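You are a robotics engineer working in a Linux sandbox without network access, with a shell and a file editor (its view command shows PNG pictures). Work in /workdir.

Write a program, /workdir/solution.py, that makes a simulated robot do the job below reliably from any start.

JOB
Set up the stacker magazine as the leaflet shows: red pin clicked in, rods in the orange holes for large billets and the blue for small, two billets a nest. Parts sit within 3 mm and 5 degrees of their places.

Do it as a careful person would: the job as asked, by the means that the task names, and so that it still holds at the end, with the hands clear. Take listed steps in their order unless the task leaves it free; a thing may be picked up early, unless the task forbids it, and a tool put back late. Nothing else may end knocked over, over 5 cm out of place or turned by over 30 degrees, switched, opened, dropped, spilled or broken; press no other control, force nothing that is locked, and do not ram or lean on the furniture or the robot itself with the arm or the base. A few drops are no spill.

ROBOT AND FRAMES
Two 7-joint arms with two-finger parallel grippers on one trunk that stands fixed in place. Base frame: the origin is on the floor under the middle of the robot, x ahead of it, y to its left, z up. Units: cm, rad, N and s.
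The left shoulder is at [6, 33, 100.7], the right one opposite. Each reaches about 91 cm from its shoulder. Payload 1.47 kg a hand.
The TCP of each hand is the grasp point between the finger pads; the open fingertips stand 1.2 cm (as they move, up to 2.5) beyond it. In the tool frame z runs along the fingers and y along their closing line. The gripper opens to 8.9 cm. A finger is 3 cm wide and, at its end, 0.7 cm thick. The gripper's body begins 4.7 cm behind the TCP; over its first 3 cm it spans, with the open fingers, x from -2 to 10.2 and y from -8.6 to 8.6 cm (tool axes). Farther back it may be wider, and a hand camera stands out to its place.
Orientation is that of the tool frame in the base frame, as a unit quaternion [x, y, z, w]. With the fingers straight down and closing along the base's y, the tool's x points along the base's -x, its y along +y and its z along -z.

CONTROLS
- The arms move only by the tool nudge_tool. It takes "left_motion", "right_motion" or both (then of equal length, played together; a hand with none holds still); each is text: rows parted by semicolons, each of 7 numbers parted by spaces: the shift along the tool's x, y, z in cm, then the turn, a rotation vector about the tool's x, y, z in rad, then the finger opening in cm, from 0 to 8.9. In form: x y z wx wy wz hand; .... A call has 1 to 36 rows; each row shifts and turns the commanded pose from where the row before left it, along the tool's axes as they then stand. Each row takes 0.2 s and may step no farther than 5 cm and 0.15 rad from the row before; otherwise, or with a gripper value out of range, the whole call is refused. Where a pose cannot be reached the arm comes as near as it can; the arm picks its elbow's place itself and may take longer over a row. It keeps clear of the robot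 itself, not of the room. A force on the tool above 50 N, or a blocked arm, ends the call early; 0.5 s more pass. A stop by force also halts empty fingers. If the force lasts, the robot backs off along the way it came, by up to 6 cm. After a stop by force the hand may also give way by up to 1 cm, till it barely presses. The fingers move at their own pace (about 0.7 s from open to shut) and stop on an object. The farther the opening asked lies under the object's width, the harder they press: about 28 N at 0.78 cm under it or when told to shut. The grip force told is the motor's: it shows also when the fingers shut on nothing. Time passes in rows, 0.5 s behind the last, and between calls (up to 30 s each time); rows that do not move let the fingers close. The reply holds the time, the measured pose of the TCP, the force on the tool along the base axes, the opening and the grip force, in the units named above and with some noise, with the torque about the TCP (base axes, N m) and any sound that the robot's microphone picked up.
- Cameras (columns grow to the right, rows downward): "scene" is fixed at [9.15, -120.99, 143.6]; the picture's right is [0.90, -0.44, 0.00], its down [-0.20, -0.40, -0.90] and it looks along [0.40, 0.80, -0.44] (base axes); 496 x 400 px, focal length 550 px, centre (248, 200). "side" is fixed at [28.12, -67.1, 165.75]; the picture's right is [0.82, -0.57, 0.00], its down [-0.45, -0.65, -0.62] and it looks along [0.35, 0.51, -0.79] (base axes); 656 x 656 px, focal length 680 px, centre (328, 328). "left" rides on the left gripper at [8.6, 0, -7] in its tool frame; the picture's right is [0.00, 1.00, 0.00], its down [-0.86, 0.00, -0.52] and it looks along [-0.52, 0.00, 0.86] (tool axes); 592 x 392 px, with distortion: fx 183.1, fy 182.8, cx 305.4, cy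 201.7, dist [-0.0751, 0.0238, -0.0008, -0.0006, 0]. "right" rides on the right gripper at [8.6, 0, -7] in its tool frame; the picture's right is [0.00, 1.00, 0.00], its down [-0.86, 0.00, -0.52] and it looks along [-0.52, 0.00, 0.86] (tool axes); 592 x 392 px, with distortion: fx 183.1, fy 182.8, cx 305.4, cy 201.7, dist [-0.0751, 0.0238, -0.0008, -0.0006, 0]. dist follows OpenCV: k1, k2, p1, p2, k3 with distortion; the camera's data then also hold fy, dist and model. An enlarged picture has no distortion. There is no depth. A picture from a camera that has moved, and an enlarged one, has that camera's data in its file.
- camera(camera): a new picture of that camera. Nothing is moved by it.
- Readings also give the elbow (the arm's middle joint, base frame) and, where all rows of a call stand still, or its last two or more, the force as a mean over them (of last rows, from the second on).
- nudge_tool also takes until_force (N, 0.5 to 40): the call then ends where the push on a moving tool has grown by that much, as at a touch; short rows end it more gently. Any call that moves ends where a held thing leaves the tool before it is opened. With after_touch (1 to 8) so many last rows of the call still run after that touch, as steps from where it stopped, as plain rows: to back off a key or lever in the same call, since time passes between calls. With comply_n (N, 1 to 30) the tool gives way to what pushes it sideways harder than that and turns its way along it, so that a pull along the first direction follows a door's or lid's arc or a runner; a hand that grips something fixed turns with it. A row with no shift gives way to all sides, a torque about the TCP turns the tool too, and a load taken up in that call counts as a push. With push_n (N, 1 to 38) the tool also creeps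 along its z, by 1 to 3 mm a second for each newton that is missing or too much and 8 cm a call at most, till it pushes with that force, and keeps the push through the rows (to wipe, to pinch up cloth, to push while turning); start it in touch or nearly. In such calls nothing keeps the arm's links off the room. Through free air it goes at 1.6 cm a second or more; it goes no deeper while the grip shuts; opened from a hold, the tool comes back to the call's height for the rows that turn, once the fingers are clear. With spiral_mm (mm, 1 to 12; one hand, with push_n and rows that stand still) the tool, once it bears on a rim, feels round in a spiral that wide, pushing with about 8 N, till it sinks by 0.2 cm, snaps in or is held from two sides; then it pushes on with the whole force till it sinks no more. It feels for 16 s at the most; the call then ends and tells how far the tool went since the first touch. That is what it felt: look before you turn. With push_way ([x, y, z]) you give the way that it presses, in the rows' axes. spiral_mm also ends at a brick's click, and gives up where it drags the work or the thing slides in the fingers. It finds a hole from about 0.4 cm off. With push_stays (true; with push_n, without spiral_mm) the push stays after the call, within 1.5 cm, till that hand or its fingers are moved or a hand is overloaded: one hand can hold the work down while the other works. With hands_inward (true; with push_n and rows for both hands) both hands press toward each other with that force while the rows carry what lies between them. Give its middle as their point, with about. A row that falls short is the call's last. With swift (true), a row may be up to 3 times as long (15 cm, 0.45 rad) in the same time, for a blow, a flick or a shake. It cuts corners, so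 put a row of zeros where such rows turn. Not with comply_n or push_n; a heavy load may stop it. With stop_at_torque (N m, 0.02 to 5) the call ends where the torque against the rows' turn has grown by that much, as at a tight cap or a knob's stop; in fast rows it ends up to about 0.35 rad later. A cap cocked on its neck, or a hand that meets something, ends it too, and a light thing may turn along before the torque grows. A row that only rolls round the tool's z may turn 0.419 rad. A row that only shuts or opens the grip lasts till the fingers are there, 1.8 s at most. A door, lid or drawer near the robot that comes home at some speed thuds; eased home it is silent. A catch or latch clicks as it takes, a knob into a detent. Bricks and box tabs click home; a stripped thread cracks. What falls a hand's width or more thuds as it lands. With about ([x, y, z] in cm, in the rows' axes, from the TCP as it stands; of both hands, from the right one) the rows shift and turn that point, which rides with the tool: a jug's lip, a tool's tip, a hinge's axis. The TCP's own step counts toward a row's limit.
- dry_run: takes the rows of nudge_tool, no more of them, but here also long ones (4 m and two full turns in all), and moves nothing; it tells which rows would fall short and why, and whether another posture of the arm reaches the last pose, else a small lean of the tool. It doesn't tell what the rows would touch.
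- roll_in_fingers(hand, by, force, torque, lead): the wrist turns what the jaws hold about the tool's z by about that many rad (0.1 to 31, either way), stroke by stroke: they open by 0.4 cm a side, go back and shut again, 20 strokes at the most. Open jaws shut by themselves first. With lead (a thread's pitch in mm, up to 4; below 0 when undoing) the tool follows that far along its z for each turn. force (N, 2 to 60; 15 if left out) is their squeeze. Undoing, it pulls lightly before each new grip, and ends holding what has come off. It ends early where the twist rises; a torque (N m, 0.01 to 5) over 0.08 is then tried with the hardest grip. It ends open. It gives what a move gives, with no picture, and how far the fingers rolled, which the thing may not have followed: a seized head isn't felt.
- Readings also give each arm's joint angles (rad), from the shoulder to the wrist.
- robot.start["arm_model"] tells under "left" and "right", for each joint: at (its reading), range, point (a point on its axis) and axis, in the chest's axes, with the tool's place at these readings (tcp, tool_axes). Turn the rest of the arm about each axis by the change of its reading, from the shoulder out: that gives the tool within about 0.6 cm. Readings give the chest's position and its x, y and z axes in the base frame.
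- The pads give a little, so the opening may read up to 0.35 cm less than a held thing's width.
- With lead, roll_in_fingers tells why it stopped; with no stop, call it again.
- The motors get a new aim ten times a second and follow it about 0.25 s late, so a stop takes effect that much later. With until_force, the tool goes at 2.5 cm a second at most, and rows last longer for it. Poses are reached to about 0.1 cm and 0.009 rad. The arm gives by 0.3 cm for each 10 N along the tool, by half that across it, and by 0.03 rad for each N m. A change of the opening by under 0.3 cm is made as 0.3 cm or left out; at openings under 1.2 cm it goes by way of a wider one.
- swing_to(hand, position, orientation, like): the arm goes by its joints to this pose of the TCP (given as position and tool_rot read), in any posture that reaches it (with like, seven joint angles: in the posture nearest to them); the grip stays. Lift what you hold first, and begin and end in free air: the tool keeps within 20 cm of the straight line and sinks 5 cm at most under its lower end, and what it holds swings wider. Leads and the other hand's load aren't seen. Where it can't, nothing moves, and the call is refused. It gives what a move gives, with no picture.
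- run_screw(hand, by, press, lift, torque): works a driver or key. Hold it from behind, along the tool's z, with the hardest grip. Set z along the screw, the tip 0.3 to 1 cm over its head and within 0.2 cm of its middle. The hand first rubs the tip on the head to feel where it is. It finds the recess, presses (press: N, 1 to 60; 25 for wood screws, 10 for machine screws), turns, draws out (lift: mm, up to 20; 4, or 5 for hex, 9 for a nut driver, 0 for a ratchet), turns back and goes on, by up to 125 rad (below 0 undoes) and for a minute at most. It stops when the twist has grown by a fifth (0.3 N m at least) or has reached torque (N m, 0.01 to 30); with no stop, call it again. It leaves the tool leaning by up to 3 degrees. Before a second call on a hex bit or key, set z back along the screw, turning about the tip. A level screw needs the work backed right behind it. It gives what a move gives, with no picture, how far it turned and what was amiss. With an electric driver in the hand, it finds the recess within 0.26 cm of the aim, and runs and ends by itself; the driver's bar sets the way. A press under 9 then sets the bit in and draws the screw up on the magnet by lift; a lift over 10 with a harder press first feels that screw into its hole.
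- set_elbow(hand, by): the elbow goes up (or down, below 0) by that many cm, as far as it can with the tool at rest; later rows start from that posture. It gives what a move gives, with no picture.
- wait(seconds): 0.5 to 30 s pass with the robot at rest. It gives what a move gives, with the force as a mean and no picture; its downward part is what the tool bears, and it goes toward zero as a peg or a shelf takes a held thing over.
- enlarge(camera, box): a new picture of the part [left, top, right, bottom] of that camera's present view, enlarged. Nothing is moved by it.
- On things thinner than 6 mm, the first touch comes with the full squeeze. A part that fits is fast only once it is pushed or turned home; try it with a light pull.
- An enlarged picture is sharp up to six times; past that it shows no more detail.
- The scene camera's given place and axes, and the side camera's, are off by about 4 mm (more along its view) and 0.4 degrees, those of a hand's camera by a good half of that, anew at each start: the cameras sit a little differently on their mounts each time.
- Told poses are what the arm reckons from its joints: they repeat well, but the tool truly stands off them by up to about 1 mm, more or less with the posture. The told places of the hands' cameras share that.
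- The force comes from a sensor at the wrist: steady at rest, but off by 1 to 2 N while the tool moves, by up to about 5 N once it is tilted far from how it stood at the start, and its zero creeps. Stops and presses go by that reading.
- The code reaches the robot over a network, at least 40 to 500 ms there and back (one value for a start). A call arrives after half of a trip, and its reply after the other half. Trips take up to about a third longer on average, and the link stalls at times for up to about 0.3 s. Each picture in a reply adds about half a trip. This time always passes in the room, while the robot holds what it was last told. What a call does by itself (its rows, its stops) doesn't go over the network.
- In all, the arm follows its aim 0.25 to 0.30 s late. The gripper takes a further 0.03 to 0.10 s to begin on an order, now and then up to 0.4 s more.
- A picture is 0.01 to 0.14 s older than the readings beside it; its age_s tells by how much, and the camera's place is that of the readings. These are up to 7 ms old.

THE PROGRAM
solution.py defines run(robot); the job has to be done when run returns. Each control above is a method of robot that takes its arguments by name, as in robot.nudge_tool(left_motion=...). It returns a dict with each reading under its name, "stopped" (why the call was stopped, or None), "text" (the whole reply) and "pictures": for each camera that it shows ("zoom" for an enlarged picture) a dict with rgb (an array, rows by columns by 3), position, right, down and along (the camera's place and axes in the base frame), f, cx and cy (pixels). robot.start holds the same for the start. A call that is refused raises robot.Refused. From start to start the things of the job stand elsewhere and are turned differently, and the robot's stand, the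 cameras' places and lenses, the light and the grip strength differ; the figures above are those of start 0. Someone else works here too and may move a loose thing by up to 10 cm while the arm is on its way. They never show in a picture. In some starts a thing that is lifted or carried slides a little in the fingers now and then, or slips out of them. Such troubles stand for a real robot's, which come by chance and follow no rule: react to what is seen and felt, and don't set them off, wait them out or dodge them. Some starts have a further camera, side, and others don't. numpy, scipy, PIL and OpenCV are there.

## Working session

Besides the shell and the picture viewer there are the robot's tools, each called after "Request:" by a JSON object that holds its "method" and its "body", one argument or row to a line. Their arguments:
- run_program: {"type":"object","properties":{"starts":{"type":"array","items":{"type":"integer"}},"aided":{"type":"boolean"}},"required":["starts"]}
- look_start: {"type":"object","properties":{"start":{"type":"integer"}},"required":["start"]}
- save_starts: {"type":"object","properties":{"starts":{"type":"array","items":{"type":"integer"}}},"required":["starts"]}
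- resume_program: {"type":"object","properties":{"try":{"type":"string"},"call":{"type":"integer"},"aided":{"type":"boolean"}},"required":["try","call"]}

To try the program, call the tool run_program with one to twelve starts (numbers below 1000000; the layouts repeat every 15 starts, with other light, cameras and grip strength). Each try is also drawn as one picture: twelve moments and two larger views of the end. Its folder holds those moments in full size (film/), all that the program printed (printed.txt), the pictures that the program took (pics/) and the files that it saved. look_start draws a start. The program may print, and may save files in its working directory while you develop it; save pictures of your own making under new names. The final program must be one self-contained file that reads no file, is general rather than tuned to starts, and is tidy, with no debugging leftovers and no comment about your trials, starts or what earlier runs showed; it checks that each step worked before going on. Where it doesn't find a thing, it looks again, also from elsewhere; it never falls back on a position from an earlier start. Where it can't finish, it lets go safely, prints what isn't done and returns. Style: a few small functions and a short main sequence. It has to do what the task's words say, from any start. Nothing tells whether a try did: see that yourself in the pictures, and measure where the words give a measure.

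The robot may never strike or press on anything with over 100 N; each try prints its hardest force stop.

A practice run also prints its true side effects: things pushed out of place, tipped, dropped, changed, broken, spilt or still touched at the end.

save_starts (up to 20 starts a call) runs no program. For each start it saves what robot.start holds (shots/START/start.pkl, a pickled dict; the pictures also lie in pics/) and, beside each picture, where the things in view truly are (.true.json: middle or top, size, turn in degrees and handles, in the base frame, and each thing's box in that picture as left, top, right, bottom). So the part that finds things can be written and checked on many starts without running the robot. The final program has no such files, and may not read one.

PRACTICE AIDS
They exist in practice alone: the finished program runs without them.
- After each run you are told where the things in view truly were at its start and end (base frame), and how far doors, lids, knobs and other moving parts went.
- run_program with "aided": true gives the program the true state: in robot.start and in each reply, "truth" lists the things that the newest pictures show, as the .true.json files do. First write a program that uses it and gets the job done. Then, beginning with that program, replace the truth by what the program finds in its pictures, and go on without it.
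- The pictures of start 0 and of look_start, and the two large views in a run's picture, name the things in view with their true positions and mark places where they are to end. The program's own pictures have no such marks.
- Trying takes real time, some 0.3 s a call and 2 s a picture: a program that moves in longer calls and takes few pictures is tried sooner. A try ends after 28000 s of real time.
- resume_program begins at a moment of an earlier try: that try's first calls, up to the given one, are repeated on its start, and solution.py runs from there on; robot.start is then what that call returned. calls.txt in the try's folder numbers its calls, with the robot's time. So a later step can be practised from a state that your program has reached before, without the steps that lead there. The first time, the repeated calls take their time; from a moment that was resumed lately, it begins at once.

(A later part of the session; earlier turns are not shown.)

```bash
cd /workdir; cat src/a_head.py src/b_vision.py
```

```text
"""Sets up the stacker magazine: the red pin, four guide rods a nest, then two layers of billets."""
import math
from contextlib import suppress
from dataclasses import dataclass, replace
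from functools import cache
from itertools import product

import cv2
import numpy as np
from scipy.ndimage import median_filter
from scipy.optimize import least_squares
from scipy.spatial.transform import Rotation

DEG = math.pi / 180
UP = np.array([0.0, 0.0, 1.0])

# Sizes of the fixtures in cm; points on them are counted from their middles.
PLATE_SIZE, RACK_SIZE = (16.0, 35.9, 3.2), (28.0, 14.3, 2.5)
NESTS = np.array([(0, 11.5), (0, 0), (0, -11.5)])
ORANGE = 3.335 * np.array([(1, 0), (0, 1), (0, -1), (-1, 0)])
BLUE = 2.535 * math.sqrt(0.5) * np.array([(1, 1), (1, -1), (-1, 1), (-1, -1)])
RINGS = [(nest + hole, warmth) for nest in NESTS for holes, warmth in ((ORANGE, 1), (BLUE, -1)) for hole in holes]
RED_HOLE, LABEL = (-5.8, 5.75), (-6.1, 0.0)
TABS = [(x, y) for x in (-5.0, 5.0) for y in (-19.2, 19.2)]
RACK_HOLES = [(4.6 * i, 4.6 * j) for i in (-1.5, -0.5, 0.5, 1.5) for j in (-1, 0, 1)]
SPARE_HOLE = (-11.6, 0.0)
HOLE_DEPTH, RACK_DEPTH, PIN_SHAFT, WALL = 2.0, 2.1, 1.8, 67.0
# The pin's head, collar and shaft: paint (1 red, 2 grey) and outline as (distance from the head's end, radius).
PIN_OUTLINE = [(1, [(0, 0.95), (0.3, 1.2), (1.75, 1.2), (2.0, 1.0)]), (1, [(2.0, 0.85), (2.8, 0.85)]),
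               (2, [(2.8, 0.5), (4.6, 0.5)])]


@dataclass(frozen=True)
class Kind:
    """A sort of round part. Its grips, best first, are (distance of the pads from its top, its width there)."""
    name: str
    count: int
    radius: float
    length: float
    grips: tuple


PIN = Kind("pin", 1, 1.2, 4.6, ((0.3, 2.4), (-0.25, 2.4), (1.2, 2.4), (5.0, 1.0)))
ROD = Kind("rod", 12, 0.6, 9.0, ((1.1, 1.2), (2.8, 1.2), (4.5, 1.2)))
LARGE = Kind("large billet", 4, 2.6, 4.0, ((0.5, 5.2), (2.0, 5.2)))
SMALL = Kind("small billet", 2, 1.8, 4.0, ((0.3, 3.6), (2.0, 3.6)))
KINDS = (PIN, ROD, LARGE, SMALL)


@dataclass(eq=False)
class Part:
    """A part, or a place for one: the middle of its top (the pin's head) and the way from foot to top."""
    kind: Kind
    top: np.ndarray
    axis: np.ndarray

    @property
    def lying(self):
        return abs(self.axis[2]) < 0.98

    @property
    def true(self):
        """Whether it stands upright or lies level, so that its slope is known exactly."""
        return abs(self.axis[2]) in (0, 1)

    @property
    def middle(self):
        return self.top - self.axis * self.kind.length / 2

    @property
    def bearing(self):
        return math.atan2(self.axis[1], self.axis[0])

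    @property
    def half_height(self):
        return abs(self.axis[2]) * self.kind.length / 2 + math.hypot(*self.axis[:2]) * self.kind.radius

    def flipped(self):
        return Part(self.kind, self.top - self.axis * self.kind.length, -self.axis)


class Trouble(Exception):
    """A step that did not work."""


def heading(yaw):
    return np.stack([np.cos(yaw), np.sin(yaw), np.zeros_like(yaw)], -1)


def unit(vectors):
    return vectors / np.linalg.norm(vectors, axis=-1, keepdims=True)


def turned(points, yaw):
    return np.asarray(points) @ [[math.cos(yaw), math.sin(yaw)], [-math.sin(yaw), math.cos(yaw)]]


def on(pose, point, height=0.0):
    """The place in the base frame of a point on a fixture whose top has the pose (x, y, z, yaw)."""
    return np.append(pose[:2] + turned(point, pose[3]), pose[2] + height)


def at_height(place, height):
    return np.append(place[:2], height)


def apart(a, b):
    return math.dist(a[:2], b[:2])


# ---------------------------------------------------------------- seeing

class View:
    """A hand camera's picture, with the camera's place corrected by its mounting error."""

    def __init__(self, shot, mount):
        axes = np.column_stack([shot["right"], shot["down"], shot["along"]])
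        self.shot, self.image = shot, np.log(shot["rgb"].astype(np.float32) + 15)
        self.origin = shot["position"] + axes @ mount[:3]
        self.axes = axes @ Rotation.from_rotvec(mount[3:]).as_matrix()

    def pixels(self, points):
        local = (points - self.origin) @ self.axes
        return self.shot["f"] * local[..., :2] / np.maximum(local[..., 2:], 0.1) + (self.shot["cx"], self.shot["cy"])

    def towards(self, points, height):
        """Where the lines of sight to some places pass that height."""
        rays = points - self.origin
        return self.origin + rays * (height - self.origin[2]) / rays[..., 2:]

    def colours(self, points):
        """Logarithms of red, green and blue at a 2-D array of places; NaN outside the picture."""
        pixels = self.pixels(points).astype(np.float32)
        return cv2.remap(self.image, pixels, None, cv2.INTER_LINEAR, borderValue=(math.nan,) * 3)


def grid(centre, half, step):
    """Places on a level rectangle round the centre, x along the rows and y along the columns."""
    xs, ys = (np.arange(-round(h / step), round(h / step) + 1) * step for h in np.broadcast_to(half, 2))
    return centre + np.stack(np.meshgrid(xs, ys, [0.0], indexing="ij"), -1)[:, :, 0]


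def shifted(image, cells):
    """The image moved so that each cell holds what lay so many cells from it."""
    move = np.float32([[1, 0, -cells[1]], [0, 1, -cells[0]]])
    return cv2.warpAffine(image, move, image.shape[1::-1])


def widened(score, cells):
    """A map whose peaks are wider by so many cells, yet still highest in their middles."""
    return cv2.GaussianBlur(cv2.dilate(score, None, iterations=cells), (0, 0), 1)


def peak(score):
    return np.unravel_index(np.argmax(score), score.shape)


def peaks(score, places, least, spacing):
    """The peaks of a map that are so high and so far apart at least, best first, as (score, cell)."""
    found = []
    while score.max() > least:
        found.append((score.max(), peak(score)))
        score = score * (np.linalg.norm(places - places[peak(score)], axis=-1) > spacing)
    return found


def tones(colours):
    """Brightness and two hues, weighted so that edges of hue count as much as edges of shade."""
    return colours @ np.float32([[0.33, 1.5, 1], [0.33, 0, -1], [0.33, -1.5, 0]])


def ring_map(view, places, step):
    """How well a painted ring fits at each place: up to 1 for an orange one, down to -1 for a blue one."""
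    warmth = np.nan_to_num(np.exp(view.colours(places)) @ np.float32([1, 0, -1]))
    radius = np.linalg.norm(grid(0, 1.25, step), axis=-1)
    ring, disc = np.exp(-((radius - 0.89) / 0.17) ** 2), (radius < 1.26) / np.sum(radius < 1.26)
    kernel = disc * (ring - np.sum(ring * disc))
    spread = cv2.filter2D(warmth ** 2, -1, disc) - cv2.filter2D(warmth, -1, disc) ** 2
    return cv2.filter2D(warmth, -1, kernel) / np.sqrt((np.abs(spread) + 50) * np.sum(kernel * ring))


def edge_maps(view, places, step, count=12):
    """For each of some directions, how surely an edge faces that way at each place (0 to 1)."""
    image = cv2.GaussianBlur(tones(view.colours(places)), (0, 0), 0.8)
    gx, gy = np.nan_to_num(np.gradient(image, step, axis=(0, 1)))
    xx, xy, yy = (np.sum(a * b, -1) for a, b in ((gx, gx), (gx, gy), (gy, gy)))
    floor = (0.035 / step) ** 2
    for angle in np.arange(count) * math.pi / count:
        facing = (xx - yy) * math.cos(2 * angle) + 2 * xy * math.sin(2 * angle)
        yield angle, np.maximum(facing / (xx + yy + floor), 0) ** 2


def circle_map(view, places, step, radius):
    """The share of a level circle round each place that runs along an edge."""
    return np.mean([shifted(edges, side * radius / step * heading(angle))
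                    for angle, edges in edge_maps(view, places, step) for side in (1, -1)], 0)


def best_pose_of(pattern, places, step):
    """Where a pattern of (point, map) collects the most from its maps: that score and the pose."""
    pattern = [(point, widened(score, 1)) for point, score in pattern]
    found = []
    for yaw in np.arange(-20, 21, 2) * DEG:
        score = np.mean([shifted(score, turned(point, yaw) / step) for point, score in pattern], 0)
        found.append((score.max(), np.append(places[peak(score)], yaw)))
    return max(found, key=lambda item: item[0])


def fit_circle(view, centre, radius):
    """Fits a level circle to the edge near the given one: centre, radius and the share that lies on the edge."""
    ways = heading(np.arange(60) * 6 * DEG)
    terms = np.column_stack([ways[:, :2], np.ones(len(ways))])
    for reach in (0.3, 0.2):
        offsets = np.arange(-reach, reach, 0.01)
        profile = tones(view.colours(centre + (radius + offsets)[:, None] * ways[:, None]))
        slope = np.gradient(cv2.GaussianBlur(profile, (0, 0), 2.5, sigmaY=0.7), 0.01, axis=1)
        strength = np.nan_to_num(np.linalg.norm(slope, axis=-1))
        edge, clear = offsets[strength.argmax(1)], strength.max(1) > 0.3
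        fit = least_squares(lambda p: (terms @ p - edge) * clear, np.zeros(3), loss="cauchy", f_scale=0.03)
        centre, radius = centre + (*fit.x[:2], 0), radius + fit.x[2]
    return centre, radius, np.mean(clear & (np.abs(fit.fun) < 0.07))


def find_circle(view, guess, radius, reach):
    """The middle of a level disc of that radius within reach of the guess, or None."""
    step = 0.03 + radius / 40
    places = grid(guess, reach + radius + 0.2, step)
    score = circle_map(view, places, step, radius) * (np.linalg.norm(places - guess, axis=-1) <= reach)
    centre, seen_radius, share = fit_circle(view, places[peak(score)], radius)
    good = score.max() > 0.3 and share > 0.55 and -0.04 - radius / 25 < seen_radius - radius < 0.13
    note('   circle', guess, 'off', (centre - guess)[:2], 'r %.3f of %.2f score %.2f share %.2f' % (seen_radius, radius, score.max(), share), good)  #DEV
    return centre if good else None


def outline_scores(view, kind, ends):
    """How clearly cylinders, each given by two ends, stand out in grey from what is round them; NaN if out of view."""
    middle, axis = ends.mean(1, keepdims=True), unit(np.diff(ends, axis=1))
    sight = unit(middle - view.origin)
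    side = unit(np.cross(axis, sight))
    lengthways = np.cross(sight, side)
    bulge = np.cross(axis, side) * np.sign(np.sum(axis * sight, -1, keepdims=True))
    spine = middle + axis * kind.length * np.linspace(-0.43, 0.43, 8)[:, None]
    rim = axis * kind.length / 2 + kind.radius * heading(np.radians([55, 90, 125]))[:, :2] @ np.hstack([side, bulge])
    border = np.hstack([spine + kind.radius * side, spine - kind.radius * side, middle + rim, middle - rim])
    outward = np.repeat(np.hstack([side, -side, lengthways, -lengthways]), [8, 8, 3, 3], 1)
    outer, inner, core = (tones(view.colours(border + depth * outward)) for depth in (0.17, -0.17, -0.5))
    contrast, tint = np.sum((outer - inner) ** 2, -1), np.sum(core[..., 1:] ** 2, -1)
    shares = np.add.reduceat(contrast / (contrast + 0.02) / (1 + 16 * tint ** 2), [0, 8, 16, 19], 1) / [8, 8, 3, 3]
    return np.prod(shares ** [0.35, 0.35, 0.15, 0.15], 1)


def best_ends(views, kind, trials):
    """Of some pairs of ends, the one whose four clearest views bear it out best: that score and the pair."""
    scores = np.sort(np.nan_to_num([outline_scores(view, kind, trials) for view in views]), 0)[-4:].mean(0)
    return scores.max(), trials[scores.argmax()]


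def fit_ends(views, kind, ends, freedom):
    """Shifts the ends of a cylinder, by less and less and as freely as given for each axis, for the best fit."""
    shifts = np.random.default_rng(0).normal(size=(6, 500, 2, 3)) * np.linspace(0, 1, 500)[:, None, None] * freedom
    for size, shift in zip(np.geomspace(0.4, 0.06, len(shifts)), shifts):
        score, ends = best_ends(views, kind, ends + size * shift)
    return score, ends


def bars_in(view, kind, height):
    """The ends of what looks like lying cylinders in a view: pairs of parallel edges of the right length."""
    step, half = 0.12 + kind.radius / 20, kind.length / 2
    places, near, scores = grid(at_height(view.origin, height), (26, 40), step), grid(0, half + 2, step), []
    for angle, edges in edge_maps(view, places, step, 36):
        along, across = np.abs(near @ heading(angle + 90 * DEG)), near @ heading(angle)
        line = np.exp(-(across / step) ** 2) * np.sign(half - along) * (along < half + 2)
        side = cv2.filter2D(edges, -1, line / line[line > 0].sum())
        scores.append(np.minimum(*(shifted(side, way * kind.radius / step * heading(angle)) for way in (1, -1))))
    for _, cell in peaks(np.max(scores, 0), places, 0.25, 1.5)[:15]:
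        axis = heading((np.argmax([score[cell] for score in scores]) * 5 + 90) * DEG)
        yield places[cell] + np.outer((-half, half), axis)


def ring_sightings(view, plate):
    """The plate's rings that this view shows clearly, as (point on the plate, where it is seen)."""
    found = []
    for point, warmth in RINGS:
        places = grid(on(plate, point), 2.7, 0.03)
        score = warmth * ring_map(view, places, 0.03)[40:-40, 40:-40]
        if score.max() > 0.75:
            found.append((point, places[40:-40, 40:-40][peak(score)]))
    return found


def plate_drift(view, plate, place):
    """How far from their reckoned places the view shows the rings round a place."""
    drifts = [at - on(plate, point) for point, at in ring_sightings(view, plate) if apart(at, place) < 16]
    return np.median(drifts, 0) if len(drifts) > 2 else np.zeros(3)


def calibrate(shots, mount, plate):
    """Fits a camera's mounting error and the plate's pose to the rings in some of its pictures."""
    sightings = [(shot, ring_sightings(View(shot, mount), plate)) for shot in shots]
    sightings = [(shot, [point for point, _ in found], View(shot, mount).pixels(np.array([at for _, at in found])))
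                 for shot, found in sightings if len(found) > 5]
    if len(sightings) < 3:
        raise Trouble("too few of the plate's rings were seen")

    def misfit(p):
        errors = [View(shot, p[:6]).pixels(np.array([on(p[6:], point) for point in points])) - pixels
                  for shot, points, pixels in sightings]
        return np.concatenate([*map(np.ravel, errors), p[:3] / 0.3, p[3:6] / 0.005])

    fit = least_squares(misfit, np.concatenate([mount, plate]), loss="soft_l1", f_scale=0.7)
    note('calibrate', fit.x, [len(s[1]) for s in sightings], np.sqrt(np.mean(fit.fun[:-6]**2)))  #DEV
    return fit.x[:6], fit.x[6:]
```

```bash
cd /workdir; cat src/c_world.py src/d_arm.py
```

```text
# ---------------------------------------------------------------- the bench

def distance_to(block, points):
    """How far each point is from an upright block: (x, y, top, yaw, half length, half width, radius of corners)."""
    x, y, top, yaw, length, width, radius = block
    along, across = np.moveaxis(np.abs(turned(points[..., :2] - (x, y), -yaw)) - (length, width), -1, 0)
    aside = np.hypot(np.maximum(along, 0), np.maximum(across, 0)) + np.minimum(np.maximum(along, across), 0)
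    return np.maximum(aside - radius, points[..., 2] - top)


class Bench:
    """What is known to be on the bench."""

    def __init__(self, plate):
        self.plate, self.rack = plate, None
        self.height = plate[2] - PLATE_SIZE[2]
        self.leaflet = (np.zeros(1), np.full(1, 1e3))
        self.loose, self.placed, self.failed = [], [], []

    def missing(self, kind):
        return kind.count - sum(part.kind is kind for part in self.loose + self.placed)

    def forget(self, part):
        self.loose = [other for other in self.loose if math.dist(other.middle, part.middle) > 0.5]

    def fixtures(self):
        """The plate, the rack and the plate's tabs as blocks."""
        blocks = [(*pose, size[0] / 2, size[1] / 2, 0) for pose, size in
                  ((self.plate, PLATE_SIZE), (self.rack, RACK_SIZE)) if pose is not None]
        return blocks + [(*on(self.plate, tab, 0.7 - PLATE_SIZE[2]), self.plate[3], 1.2, 1.4, 0) for tab in TABS]

    def blocks(self, without=None):
        blocks = self.fixtures()
        for part in self.loose + self.placed:
            if without is None or math.dist(part.middle, without.middle) > 0.5:
                shape = (part.kind.length / 2, part.kind.radius, 0) if part.lying else (0, 0, part.kind.radius)
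                blocks.append((*(part.middle + part.half_height * UP), part.bearing, *shape))
        return blocks

    def clearance(self, points, blocks):
        """How far each point is from the blocks, the wall and the leaflet, which leans back from its foot."""
        x, y, z = np.moveaxis(points, -1, 0)
        room = np.interp(y, *self.leaflet) + (z - self.height) * math.tan(20 * DEG) - x - 0.5
        room = np.minimum(room, self.plate[1] + WALL - 1 - y)
        return np.min([room, *(distance_to(block, points) for block in blocks)], 0)

    def floor(self, places):
        """The height of the bench, plate or rack under a place or an array of them."""
        feet = places * (1, 1, 0) + self.height * UP
        return np.max([np.where(distance_to(block, feet) < 0, block[2], self.height) for block in self.fixtures()[:2]], 0)

    def hidden(self, view, places):
        """Which of some places lie behind the plate or the rack."""
        behind = np.zeros(places.shape[:-1], bool)
        for block in self.fixtures()[:2]:
            if block[2] > places[..., 2].max():
                behind |= distance_to(block, view.towards(places, block[2] - 0.01)) < 0
        return behind


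def leaflet_foot(views, bench):
    """For each y, the x at which the white leaflet behind the plate begins."""
    places = grid(on(bench.plate, (22, 0), -PLATE_SIZE[2]), (14, 45), 0.5)
    white = np.zeros(places.shape[:2], np.uint8)
    for view in views:
        plain = np.nanmedian(view.colours(grid(view.origin * (1, 1, 0) + bench.height * UP, 18, 1)).min(-1))
        white |= view.colours(places).min(-1) > plain + 0.45
    _, labels, stats, _ = cv2.connectedComponentsWithStats(white)
    behind_plate = np.bincount(labels[:, 60:-60].ravel(), minlength=len(stats))
    behind_plate[0] = 0
    white = (labels == behind_plate.argmax()) & (behind_plate.max() > 50)
    foot = np.where(white.any(0), places[white.argmax(0), 0, 0], 1e3)
    return places[0, :, 1], median_filter(foot, 25)


def redness(colours):
    """Red less green, for its brightness: about 0.1 on the bench and 0.6 on the pin."""
    return np.nan_to_num(np.tanh((colours[..., 0] - colours[..., 1]) / 2))


def pin_shadow(view, pin, centre, step, size):
    """The pin as the view would show it on a level grid round the centre: masks of its red and its grey."""
    side = np.cross(pin.axis, UP) if pin.lying else np.array([1.0, 0, 0])
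    circle = heading(np.arange(24) * 15 * DEG)[:, :2] @ [side, np.cross(pin.axis, side)]
    image = np.zeros((2 * size + 1,) * 2, np.uint8)
    for paint, outline in PIN_OUTLINE[::1 if (view.origin - pin.middle) @ pin.axis < 0 else -1]:
        points = np.concatenate([pin.top - depth * pin.axis + radius * circle for depth, radius in outline])
        cells = (view.towards(points, centre[2]) - centre)[:, 1::-1] / step + size
        cv2.fillConvexPoly(image, cv2.convexHull(np.int32(cells * 16)), paint, shift=4)
    return np.float32(np.dstack([image == 1, image == 2]))


def fit_pin(view, bench, poses):
    """Shifts each of some poses of the pin to fit the colours; gives the best overlap (0 to 1) and that pin."""
    step, size, centre = 0.05, 75, poses[0].top - 1.3 * poses[0].axis
    places = grid(centre, 5.5, step)
    colours = view.colours(places)
    ring = np.linalg.norm(view.towards(places, bench.plate[2]) - on(bench.plate, RED_HOLE), axis=-1) < 1.3
    shown = ~(ring | bench.hidden(view, places) | np.isnan(colours[..., 0]))
    red = np.clip((redness(colours) - 0.27) / 0.08, -1, 1) * shown
    coolness = np.nan_to_num(colours[..., 2] - colours[..., 0])
    blue = np.nan_to_num(colours[..., 2])
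    grey = np.clip(np.maximum(coolness - np.median(coolness) - 0.12, blue - np.median(blue) - 0.35) / 0.1, -1, 1) * shown
    evidence, found = np.float32(np.dstack([red, 0.6 * grey])), []
    for pin in poses:
        score = cv2.matchTemplate(evidence, pin_shadow(view, pin, centre, step, size), cv2.TM_CCORR)
        found.append((score.max(), replace(pin, top=pin.top + places[size:-size, size:-size][peak(score)] - centre)))
    score, pin = max(found, key=lambda item: item[0])
    return score / (max(np.sum(red > 0), 4.5 / step ** 2) + 1 / step ** 2), pin


def loose_pin(view, bench, guess):
    """The pin, lying or standing on its head, whose red is near the guess: overlap and pin."""
    floor = np.append(guess[:2], bench.floor(guess))
    poses = [Part(PIN, floor + PIN.radius * UP + 1.3 * axis, axis) for axis in heading(np.arange(120) * 3 * DEG)]
    return fit_pin(view, bench, poses + [Part(PIN, floor, -UP)])


def pins_in(view, bench):
    """The red patches of a view that could be the pin, as (overlap, pin)."""
    places = grid(on(bench.plate, (0, 0), PIN.radius - PLATE_SIZE[2]), (35, 75), 0.2)
    red = (redness(view.colours(places)) > 0.3) & (bench.clearance(places, []) > 0)
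    _, labels, stats, _ = cv2.connectedComponentsWithStats(np.uint8(red))
    patches = [places[labels == n].mean(0) for n, area in enumerate(stats[:, 4] * 0.2 ** 2) if 2.5 < area < 20]
    return [loose_pin(view, bench, view.towards(patch, bench.floor(patch) + PIN.radius)) for patch in patches]


# ---------------------------------------------------------------- the arms

WIDE, NARROW = [130, 85, 480, 317], [155, 100, 455, 300]
WIDEST, WRIST = 8.9, 24.66
USUAL, LEVEL = 30 * DEG, 55 * DEG


def frame(yaw, tilt):
    """Tool axes of a hand that points down, leant by tilt towards yaw, the side that its camera is on."""
    ahead, c, s = heading(yaw), np.cos(tilt)[..., None], np.sin(tilt)[..., None]
    return np.stack([c * ahead + s * UP, np.cross(ahead, UP), s * ahead - c * UP], -1)


def wrapped(angle):
    return (angle + math.pi) % (2 * math.pi) - math.pi


def fingertip(opening):
    return np.interp(opening, [0, 2.4, 3.6, 5.2, 7, 8.9], [2.5, 2.53, 2.48, 2.26, 1.85, 1.22])


def patch(corner, along, across):
    counts = [math.ceil(np.linalg.norm(side) / 0.9) + 1 for side in (along, across)]
    return np.array([np.add(corner, np.multiply(along, a) + np.multiply(across, b))
                     for a in np.linspace(0, 1, counts[0]) for b in np.linspace(0, 1, counts[1])])


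@cache
def hand_points(opening):
    """Points on the hand in the tool frame: those of the fingers, and those of the rest."""
    y, z, elbow = opening / 2, fingertip(opening), 5.3 + 0.37 * opening
    finger = np.concatenate([patch((-1.5, y, z), (3, 0, 0), (0, 0, -5)),
                             patch((-1.5, y + 0.7, z), (3, 0, 0), (0, 0.5, -3.2)),
                             patch((-1.5, y + 1.7, z - 3.3), (3, 0, 0), (0, 0, -1.7))])
    link = patch((-0.6, y + 1.7, z - 4.5), (1.2, 0, 0), (0, elbow - y - 1.7, 0.8 - z))
    rest = [patch((x0, -half, z0), (x1 - x0, 0, z1 - z0), (0, 2 * half, 0)) for x0, z0, x1, z1, half in (
        (2.4, -4.4, -2.4, -4.4, 5), (-2.4, -4.4, -3.7, -14.5, 5), (-5.6, -8.2, -5.6, -12.3, 1.7),
        (-4.7, -14.5, -4.7, -29, 3.5), (2.4, -4.7, 10.2, -4.7, 1.7), (10.2, -4.7, 10.8, -9, 1.7))]
    return np.concatenate([finger, finger * (1, -1, 1)]), np.concatenate([link, link * (1, -1, 1), *rest])


class Arm:
    def __init__(self, robot, side):
        self.robot, self.side, self.sign = robot, side, 1 if side == "left" else -1
        self.model = {name: np.array(values) for name, values in robot.start["arm_model"][side].items()}
        self.chest = np.array(robot.start["chest position"]), np.transpose(robot.start["chest axes"])
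        self.shoulder = self.links(self.model["at"])[0][1]
        self.mount, self.opening, self.heard = np.zeros(6), WIDEST, ""
        self.keep_from(self.shoulder[1] + 15)
        self.read(robot.start)

    def keep_from(self, wall):
        """Sets the y of the wall on the left, and a resting place that is clear of it and of the other arm."""
        self.wall = wall if self.side == "left" else math.inf
        self.home = np.array([34, min(self.shoulder[1], self.wall - 23), self.shoulder[2] + 7])

    def read(self, reply):
        self.stopped, self.heard = reply.get("stopped"), self.heard + (reply.get("heard") or "")
        self.tcp, self.force, self.joints = (np.array(reply[f"{self.side}_{name}"], float)
                                             for name in ("position", "contact_force", "joint angles"))
        self.width, self.axes = reply[self.side + "_width"], Rotation.from_quat(reply[self.side + "_tool_rot"]).as_matrix()
        self.reply = reply  #DEV

    @property
    def gripping(self):
        return self.width > self.opening + 0.3

    def azimuth(self, place):
        return math.atan2(place[1] - self.shoulder[1], place[0] - self.shoulder[0])

    def spare_reach(self, tcp, axes):
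        """How much farther the arm could stretch in that pose; 0 where the wrist is too near the wall's door handle."""
        wrist = tcp - WRIST * axes[:, 2]
        along, across, aside = (wrist - self.shoulder) @ axes[:, ::-1]
        clear = wrist[1] < self.wall - np.interp(wrist[0], (64, 68), (20, 14))
        return (64.9 - math.hypot(along, math.hypot(across, aside) - 7.63)) * clear

    def links(self, joints):
        """At some joint angles: a point on each joint followed by the TCP, and the tool's axes."""
        (shift, turn), points = self.chest, []
        rotations = Rotation.from_rotvec(self.model["axis"] * (joints - self.model["at"])[:, None]).as_matrix()
        for point, rotation in zip(self.model["point"], rotations):
            points.append(turn @ point + shift)
            turn = turn @ rotation
            shift = points[-1] - turn @ point
        return points + [turn @ self.model["tcp"] + shift], turn @ self.model["tool_axes"].T

    def posture(self, tcp, axes, guess):
        """Joint angles for a pose: the arm as untwisted as may be, and its bulging forearm clear of the wall."""
        def misfit(joints):
            points, seen = self.links(joints)
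            elbow = points[3][1] - self.wall + np.interp(points[3][0], (8, 20), (16, 21))
            return [*(points[7] - tcp), *(30 * (seen - axes).ravel()), 0.15 * joints[2], 0.1 * joints[4], 0.08 * max(elbow, 0)]

        limits = self.model["range"].T * 0.97
        return least_squares(misfit, np.clip(guess, *limits), bounds=limits).x

    def play(self, steps, **options):
        """Plays steps of the tool; tells whether they ran to their end."""
        rows = "; ".join(" ".join(f"{v:.5f}" for v in (*step, self.opening)) for step in steps)
        self.read(self.robot.nudge_tool(**{self.side + "_motion": rows}, **options))
        note_move(self, options)  #DEV
        return not self.stopped

    def stay(self, rows=1, **options):
        return self.play([np.zeros(6)] * rows, **options)

    def grip(self, opening):
        self.opening = float(np.clip(opening, 0, WIDEST))
        self.stay()

    def spread(self, opening=WIDEST):
        if abs(self.opening - opening) > 0.2:
            self.grip(opening)

    def move(self, tcp, axes=None, **options):
        """Goes a short way straight to a pose; tells whether it got there."""
        turn = np.zeros(3) if axes is None else Rotation.from_matrix(self.axes.T @ axes).as_rotvec()
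        count = math.ceil(max(np.linalg.norm(tcp - self.tcp) / 3.5, np.linalg.norm(turn) / 0.12, 1))
        step = self.axes.T @ (tcp - self.tcp) / count
        steps = [(*Rotation.from_rotvec(-turn * n / count).apply(step), *turn / count) for n in range(count)]
        return self.play(steps + [np.zeros(6)], **options) and np.linalg.norm(tcp - self.tcp) < 0.8

    def rise(self, height):
        return self.tcp[2] > height - 0.5 or self.move(at_height(self.tcp, height))

    def swing(self, tcp, axes, joints):
        """Goes by the joints to a posture, in stages where the hand would sag or stray from the straight line."""
        middle, chord = (self.joints + joints) / 2, (self.tcp + tcp) / 2
        points, between = self.links(middle)
        if apart(points[7], chord) > 3 or points[7][2] < min(self.tcp[2], tcp[2]) - 0.8:
            self.swing(chord, between, self.posture(chord, between, middle))
            return self.swing(tcp, axes, joints)
        try:
            self.read(self.robot.swing_to(hand=self.side, position=tcp.tolist(), like=joints.tolist(),
                                          orientation=Rotation.from_matrix(axes).as_quat().tolist()))
        except self.robot.Refused as refusal:
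            raise Trouble(f"the {self.side} arm found no way: {refusal}")
        note_move(self, dict(swing=round(float(np.abs(joints - self.joints).max()), 2)))  #DEV
        if self.stopped:
            raise Trouble(f"the {self.side} hand was stopped on its way")

    def travel(self, tcp, yaw, tilt):
        """Goes to a pose that is high enough for nothing to be in the way; it rises first."""
        axes = frame(yaw, tilt)
        if np.linalg.norm(tcp - self.tcp) + 20 * np.linalg.norm(axes - self.axes) > 3:
            self.rise(min(tcp[2], self.home[2] - 13))
            azimuth = self.azimuth(tcp - WRIST * axes[:, 2])
            guess = [-self.sign * azimuth, 0.3, 0, 1.8, 0, 1.3 - 1.6 * tilt, self.sign * wrapped(yaw - azimuth)]
            self.swing(tcp, axes, self.posture(tcp, axes, guess))

    def park(self):
        self.travel(self.home, 0.0, 0.0)

    def shot(self, box=NARROW):
        shot = self.robot.enlarge(camera=self.side, box=box)["pictures"]["zoom"]
        note_shot(self, shot)  #DEV
        return shot

    def look(self, box=NARROW):
        return View(self.shot(box), self.mount)
```

```bash
cd /workdir; cat src/e_plan.py src/f_find.py
```

```text
# ---------------------------------------------------------------- choosing how to take and put a part

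@dataclass(eq=False)
class Hold:
    """How a part sits in the hand: the point on its axis that lies depth below its top, and that axis (tool frame)."""
    point: np.ndarray
    axis: np.ndarray
    depth: float
    width: float
    opening: float
    yaw: float
    tilt: float
    cost: float

    @property
    def top(self):
        return self.point + self.depth * self.axis

    @property
    def loose(self):
        return self.width + 0.9


@dataclass
class Pose:
    """The hand's yaw and tilt at a part, and how far the hand is above where the hold would have it."""
    cost: float
    yaw: float = 0.0
    tilt: float = 0.0
    rise: float = 0.0

    @property
    def axes(self):
        return frame(self.yaw, self.tilt)

    def tcp(self, hold, part):
        return part.top - hold.depth * part.axis - self.axes @ hold.point + self.rise * UP


@dataclass
class Move:
    cost: float
    arm: Arm
    hold: Hold
    part: Part
    taking: Pose
    place: Part = None
    putting: Pose = None

    @property
    def grip_tcp(self):
        return self.taking.tcp(self.hold, self.part)


def carry_height(bench, kind=None):
    """The height of the TCP at which a hand, and what it holds, passes over everything."""
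    return bench.height + 17 + (3.8 if kind is ROD else 0)


def hold_of(part, yaw, tilt, depth, width, cost, shift=0.0):
    """The hold with the pads' middle at a depth below the part's top, or as near to that as the floor allows."""
    axes, point = frame(yaw, tilt), part.top - depth * part.axis
    tcp = point + shift * heading(yaw) - 1.1 * axes[:, 2]
    lowest = np.min(tcp[2] + hand_points(width)[0] @ axes[2])
    tcp[2] += max(0, part.middle[2] - part.half_height + 0.25 - lowest)
    axis, opening = axes.T @ part.axis, min(1.5 * width + 0.9, width + 2.2)
    if abs(axis[1]) < 0.5:
        # The closing pads turn a part that lies askew between them straight.
        axis, opening = unit(axis * (1, 0, 1)), max(opening, width + 0.8 + 3.5 * abs(axis[1]))
    return Hold(axes.T @ (point - tcp), axis, depth, width, opening, yaw, tilt, cost)


def holds(bench, part):
    """The ways to hold a part: across it, or end to end if it lies and is short."""
    kind = part.kind
    if not part.lying:
        tilts = (20, 25, 30, 40, 50) if part.axis[2] > 0 else (65,)
        return [hold_of(part, 0, tilt * DEG, *kind.grips[0], 0) for tilt in tilts]
    skews = (0, -12, 12, -24, 24)[:5 if kind is ROD else 3]
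    found = [hold_of(part, part.bearing + (turn + skew) * DEG, tilt * DEG, *grip, 0.4 * rank + 0.1 * abs(skew))
             for rank, grip in enumerate(kind.grips)
             for turn, skew, tilt in product((0, 180), skews, (-25, -15, 5, 20, 30, 45))]
    for yaw in np.append(part.bearing + np.array([90, -90]) * DEG, bench.plate[3] + np.arange(4) * 90 * DEG):
        skew = abs(heading(yaw) @ part.axis)
        if skew < 0.5 and kind.length < 6 and part.true:
            for tilt, shift in product((0, 15, 20), np.arange(-1.2, 1.3, 0.2)):
                hold = hold_of(part, yaw, tilt * DEG, kind.length / 2, round(kind.length + 0.5 * skew, 1),
                               3 + 2 * skew + 10 * abs(shift), shift)
                foot = hold.top - kind.length * hold.axis
                if abs(foot[0]) < 1.8 and foot[2] < fingertip(hold.width):
                    found.append(hold)
    return found


def orientations(bench, hold, place):
    """The yaws and tilts at which a part in that hold stands or lies as it should."""
    pitch = math.atan2(hold.axis[0], -hold.axis[2])
    for tilt in {round(wrapped(tilt), 5) for tilt in (hold.tilt, *(pitch + np.arange(4) * 90 * DEG))}:
        axis = frame(0.0, tilt) @ hold.axis
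        if -31 * DEG < tilt < 81 * DEG and abs(axis[2] - place.axis[2]) < 1e-6 + 1e-3 * place.lying:
            if abs(hold.axis[1]) < 0.5 or abs(tilt - hold.tilt) < 1e-3:
                yaws = ([place.bearing - math.atan2(axis[1], axis[0])] if place.lying
                        else bench.plate[3] + np.arange(48) * 7.5 * DEG)
                yield from ((yaw, tilt) for yaw in yaws)


def best_pose(arm, bench, hold, part, choices, opening, without, slack=0.0):
    """Of some yaws and tilts, the hand's best pose for having a part at its place, or up to slack above it."""
    azimuth, poses = arm.azimuth(part.top), []
    for yaw, tilt in choices:
        pose = Pose(0, yaw, tilt)
        turn, axes, tcp = wrapped(yaw - azimuth), pose.axes, pose.tcp(hold, part)
        above = at_height(tcp, carry_height(bench, part.kind))
        spare = min(arm.spare_reach(tcp, axes), arm.spare_reach(above, axes) + 0.5)
        if spare > 1 and abs(turn) < (1.2 if tilt > LEVEL else 2.8):
            poses.append(Pose(0.4 * turn ** 2 + 1.5 * abs(tilt - USUAL) + 3 / min(spare, 6), azimuth + turn, tilt))
    if not poses:
        return Pose(math.inf)
    blocks = [block for block in bench.blocks(without) if apart(block, part.top) < 32 + block[5]]
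    fingers, body = hand_points(opening)
    points = np.concatenate([fingers, hand_points(hold.width)[0], body])
    margin = np.where(np.arange(len(points)) < 2 * len(fingers), 0, 0.4)
    best = Pose(math.inf)
    for rise in np.arange(0, slack + 0.1, 0.25)[::-1]:
        for pose in sorted(poses, key=lambda pose: pose.cost):
            if pose.cost + 3 * rise + 1 / 1.2 >= best.cost:
                break
            hand = pose.tcp(hold, part) + rise * UP + points @ pose.axes.T
            room = min(np.min(bench.clearance(hand, blocks) - margin), 1.2)
            cost = pose.cost + 3 * rise + 1 / max(room, 0.01)
            if room <= 0.1 or np.min(hand[:, 2] - margin) < bench.height + 0.15:
                poses.remove(pose)
            elif cost < best.cost:
                best = Pose(cost, pose.yaw, pose.tilt, rise)
    return best


def takings(arms, bench, parts):
    """All ways to take one of the parts. Ways that have failed cost more; a hand leaves to the other its near rods."""
    parts = parts + [part.flipped() for part in parts if part.lying and part.kind is not PIN]
    for part in parts:
        for arm, hold in product(arms, holds(bench, part)):
            choices = [(hold.yaw, hold.tilt)] if part.lying else orientations(bench, hold, part)
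            pose = best_pose(arm, bench, hold, part, choices, hold.opening, part)
            if pose.cost < math.inf:
                move = Move(pose.cost + hold.cost, arm, hold, part, pose)
                move.cost += 4 * sum(math.dist(move.grip_tcp, tcp) < 0.5 for tcp in bench.failed)
                move.cost -= 0.1 * apart(part.top, arm.shoulder * (1, -1, 1)) * (part.kind is ROD and not part.lying)
                yield move


def slack_at(bench, place):
    """How far above its place a part may be let go: a billet as soon as the rods guide it."""
    if place.kind in (LARGE, SMALL) and bench.floor(place.top) > bench.height:
        return bench.plate[2] - HOLE_DEPTH + ROD.length - 1.2 - (place.top[2] - place.kind.length)
    return 0.75 if place.lying else 0.0


def best_move(bench, moves, place):
    """The best of some ways to take a part, completed by a way to put it in that place; or None."""
    best, known = None, {}
    for move in sorted(moves, key=lambda move: move.cost):
        hold = move.hold
        if best and move.cost + 1.3 > best.cost:
            break
        if move.part.true or bench.floor(place.middle) == bench.height:
            key = (move.arm, hold.tilt, hold.depth, *hold.point.round(2), *hold.axis.round(2))
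            if key not in known:
                known[key] = best_pose(move.arm, bench, hold, place, orientations(bench, hold, place), hold.loose,
                                       move.part, slack_at(bench, place))
            if move.cost + known[key].cost < (best.cost if best else math.inf):
                best = replace(move, cost=move.cost + known[key].cost, place=place, putting=known[key])
    return best


def resting_places(bench, kind):
    """Free places where a part can be put down to be taken anew: standing first, and far from the bench's edge."""
    spots = [on(bench.plate, (-14.5, y), -PLATE_SIZE[2]) for y in sorted(range(-24, 25, 4), key=abs)]
    if kind is PIN:
        spots = [on(bench.plate, (-3.5, -5.75))] + spots
    standing = ([on(bench.rack, hole, -RACK_DEPTH) for hole in RACK_HOLES] if kind is ROD else [] if kind is PIN else spots)
    places = [Part(kind, foot + kind.length * UP, UP) for foot in standing]
    places += [Part(kind, spot + kind.radius * UP + axis * kind.length / 2, axis)
               for spot in spots for axis in heading(np.radians([0, 45, -45, 90, -90, 135, -135]))]
    for place in places:
        spine = place.top - np.outer(np.linspace(0, 1, 5) * kind.length, place.axis)
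        blocks = [block for block in bench.blocks() if block[2] > bench.floor(place.middle)]
        if bench.clearance(spine - place.lying * kind.radius * UP, blocks).min() > kind.radius + 1.5:
            yield place


def plan(arms, bench, ways, goal, stages=2):
    """The best of some ways to take a part, on to the goal or else to where it is better taken from; or None."""
    moves = list(ways)
    direct, found = best_move(bench, moves, goal), []
    for place in resting_places(bench, goal.kind) if moves and stages and not direct else ():
        first = (stages > 1 or not place.lying) and best_move(bench, moves, place)
        onward = first and plan(arms, bench, takings(arms, bench, [place]), goal, (stages - 1) * place.lying)
        if onward:
            found.append((first.cost + onward.cost + 4 * (bench.floor(place.middle) == bench.height), first))
        if len(found) == 4:
            break
    return direct or min(found, key=lambda item: item[0], default=(0, None))[1]


# ---------------------------------------------------------------- looking over the bench

# Where the left hand looks down from, round by round, as (x, y from the bench's middle); the right hand mirrors it.
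LOOKOUTS = [[(62, 14), (66, 40)], [(54, 24), (54, 42)], [(69, 20), (70, 34)]]


def overview(arms, middle, spots):
    """Wide pictures of both hands from above some spots, as (arm, picture)."""
    shots = []
    for arm in sorted(arms, key=lambda arm: -apart(arm.tcp, arm.home)):
        make_way(arms, arm)
        for x, y in spots:
            arm.travel(np.array([x, middle + y * arm.sign, arm.home[2] - 1]), 0.0, USUAL)
            arm.spread()
            shots.append((arm, arm.shot(WIDE)))
    return shots


def make_way(arms, arm):
    for other in arms:
        if other is not arm:
            other.park()


def find_plate(views):
    """The plate's pose, roughly, from the pattern of its rings; or None."""
    found = []
    for depth in np.arange(34, 50, 1.3):
        places = grid(np.array([70, 0, views[0].origin[2] - depth]), (22, 45), 0.25)
        rings = np.array([ring_map(view, places, 0.25) for view in views])
        maps = {1: rings.max(0), -1: -rings.min(0)}
        found.append(best_pose_of([(point, maps[warmth]) for point, warmth in RINGS], places, 0.25))
    score, plate = max(found, key=lambda item: item[0])
    note('plate', score, plate)  #DEV
    return plate if score > 0.5 else None


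def find_rack(views, bench):
    """The rack's pose from the pattern of its rods' tops; or None."""
    height = RACK_SIZE[2] - RACK_DEPTH + ROD.length
    places = grid(on(bench.plate, (0, 0), height - PLATE_SIZE[2]), (20, 55), 0.1)
    tops = np.max([circle_map(view, places, 0.1, ROD.radius) for view in views], 0)
    tops *= np.linalg.norm(places - bench.plate[:3], axis=-1) > 24
    score, rack = best_pose_of([(hole, tops) for hole in RACK_HOLES], places, 0.1)
    note('rack', score, rack)  #DEV
    return rack - (0, 0, height - RACK_SIZE[2], 0) if score > 0.55 else None


def study_plate(arms, plate, shots):
    """Each hand views the plate from three sides, which tells how its camera sits; gives the plate's pose."""
    poses = []
    for arm in sorted(arms, key=lambda arm: -apart(arm.tcp, arm.home)):
        make_way(arms, arm)
        target = on(plate, (0, 6 * arm.sign))
        azimuth, own = arm.azimuth(target), [shot for owner, shot in shots if owner is arm]
        spot = arm.shoulder + min(apart(target, arm.shoulder) - 3, 69) * heading(azimuth)
        spot[2] = plate[2] + 15
        for turn, tilt in ((-75, 25), (0, 45), (75, 25)):
            arm.travel(spot, azimuth + turn * DEG, tilt * DEG)
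            own.append(arm.shot())
        arm.mount, pose = calibrate(own, *calibrate(own, arm.mount, plate))
        poses.append(pose)
    return np.mean(poses, 0)


def standing_in(views, bench, kind, floor, rise=0.0):
    """Parts that stand on a floor, or so far above it, as (score, part). Holes look like rods' tops but are black."""
    step = 0.1 if kind is ROD else 0.15
    places = grid(at_height(bench.plate, floor + rise + kind.length), (30, 75), step)
    maps = [circle_map(view, places, step, kind.radius - 0.03) *
            (view.colours(places)[..., 0] > np.median(view.image[..., 0]) - 0.6) for view in views]
    score = np.sort([widened(each, 2) for each in maps], 0)[-2:].mean(0) if kind is ROD else np.max(maps, 0)
    score *= (bench.floor(places) == floor) & (bench.clearance(places, []) > 0)
    return [(value, Part(kind, places[cell], UP)) for value, cell in peaks(score, places, 0.6, 1 + kind.radius)]


def resting_part(views, bench, kind, ends):
    """The cylinder near two ends, lying level if that fits as well as any slope; (score, part)."""
    score, ends = fit_ends(views, kind, ends, (1, 1, 1))
    level = ends * (1, 1, 0) + (bench.floor(ends.mean(0)) + kind.radius) * UP
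    level_score, level = fit_ends(views, kind, level, (1, 1, 0))
    is_level = level_score > score - 0.05 or np.abs(ends - level)[:, 2].max() < 0.5
    score, ends = (level_score, level) if is_level else (score - 0.05, ends)
    axis = unit(ends[1] - ends[0])
    spine = ends.mean(0) + np.outer(np.linspace(-0.5, 0.5, 9), kind.length * axis)
    gap = np.min(spine[:, 2] - bench.floor(spine)) - kind.radius
    possible = -0.8 < gap < (1.5 if kind is ROD else 8) and bench.clearance(ends.mean(0), []) > 0.3
    return score * possible, Part(kind, spine[-1], axis)


def fallen_in(views, bench, kind):
    """Rods or billets that lie or lean anywhere, as (score, part): each bar of one view is sought in depth."""
    heights, found = bench.height + kind.radius + np.arange(0, 11, 0.45), []
    for view in views:
        for ends in bars_in(view, kind, heights[4]):
            near = [other for other in views if not np.isnan(other.colours(ends[None])).any()]
            if len(near) > 1 and bench.clearance(ends.mean(0), []) > 0:
                trials = np.array([view.towards(ends, np.c_[pair,]) for pair in product(heights, heights)
                                   if abs(pair[0] - pair[1]) < 0.9 * kind.length])
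                slides = np.multiply.outer(np.arange(-1, 1.1, 0.25), unit(np.diff(trials, axis=1)))
                score, ends = best_ends(near, kind, (trials + slides).reshape(-1, 2, 3))
                if score > 0.5:
                    found.append(resting_part(near, bench, kind, ends))
    return found


def parts_in(views, bench, kind, anywhere):
    """Parts of a kind where they are kept, or else anywhere that they may have fallen, as (score, part)."""
    if kind is PIN:
        return [pin for view in views for pin in pins_in(view, bench)]
    plate, rack = bench.plate[2], bench.rack[2]
    levels = ([(rack, -RACK_DEPTH), (bench.height, 0), (rack, 0), (plate, 0), (plate, -HOLE_DEPTH)] if kind is ROD else
              [(bench.height, 0), (rack, 0), (plate, 0), (plate, kind.length)])
    found = [item for level in levels[:None if anywhere else 1] for item in standing_in(views, bench, kind, *level)]
    return found + fallen_in(views, bench, kind) if anywhere else found


def take_stock(views, bench, thorough):
    """Notes the loose parts that the views show; tells whether that is all of them."""
    bench.loose = []
    for anywhere, kind in product((False, True)[:1 + thorough], KINDS):
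        found = parts_in(views, bench, kind, anywhere) if bench.missing(kind) else []
        for score, part in sorted(found, key=lambda item: -item[0]):
            blocks = bench.blocks()[len(bench.fixtures()):]
            if bench.missing(kind) and score > 0.68 and bench.clearance(part.middle, blocks) > min(kind.radius - 0.4, 1.2):
                bench.loose.append(part)
                if anywhere: note('FOUND', kind.name, score, part.middle, 'b%.0f e%.0f' % (part.bearing / DEG, math.asin(part.axis[2]) / DEG))  #DEV
        if found: note('stock', kind.name, bench.missing(kind), *['%.2f' % s for s in sorted([s for s, p in found])[::-1][:14]])  #DEV
    return not any(map(bench.missing, KINDS))


def survey(arms, bench):
    """Looks for the loose parts, from further spots as long as some are missing; gives the views."""
    views = []
    for spots in LOOKOUTS:
        views += [View(shot, arm.mount) for arm, shot in overview(arms, bench.plate[1], spots)]
        if bench.rack is None:
            bench.leaflet, bench.rack = leaflet_foot(views, bench), find_rack(views, bench)
        if bench.rack is not None and take_stock(views, bench, spots is LOOKOUTS[-1]):
            break
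    if bench.rack is None:
        raise Trouble("the rack of rods was not found")
    return views


def label_kind(views, bench, nest):
    """The billets that a nest is for: its label is orange for large and blue for small."""
    places = grid(on(bench.plate, nest + LABEL), (0.5, 2), 0.05)
    warmth = np.nansum([np.exp(view.colours(places)) @ (1, 0, -1) for view in views], 0)
    note('label', warmth.mean())  #DEV
    return LARGE if np.sum(warmth ** 3) > 0 else SMALL


def find_bench(arms):
    """Looks for the magazine's plate, to which all else is related, and measures its pose."""
    shots = []
    for x in (62, 54, 69):
        shots += overview(arms, 0.0, [(x, 19)])
        plate = find_plate([View(shot, arm.mount) for arm, shot in shots])
        if plate is not None:
            for arm in arms:
                arm.keep_from(plate[1] + WALL)
            return Bench(study_plate(arms, plate, shots))
    raise Trouble("the magazine's plate was not found")
```

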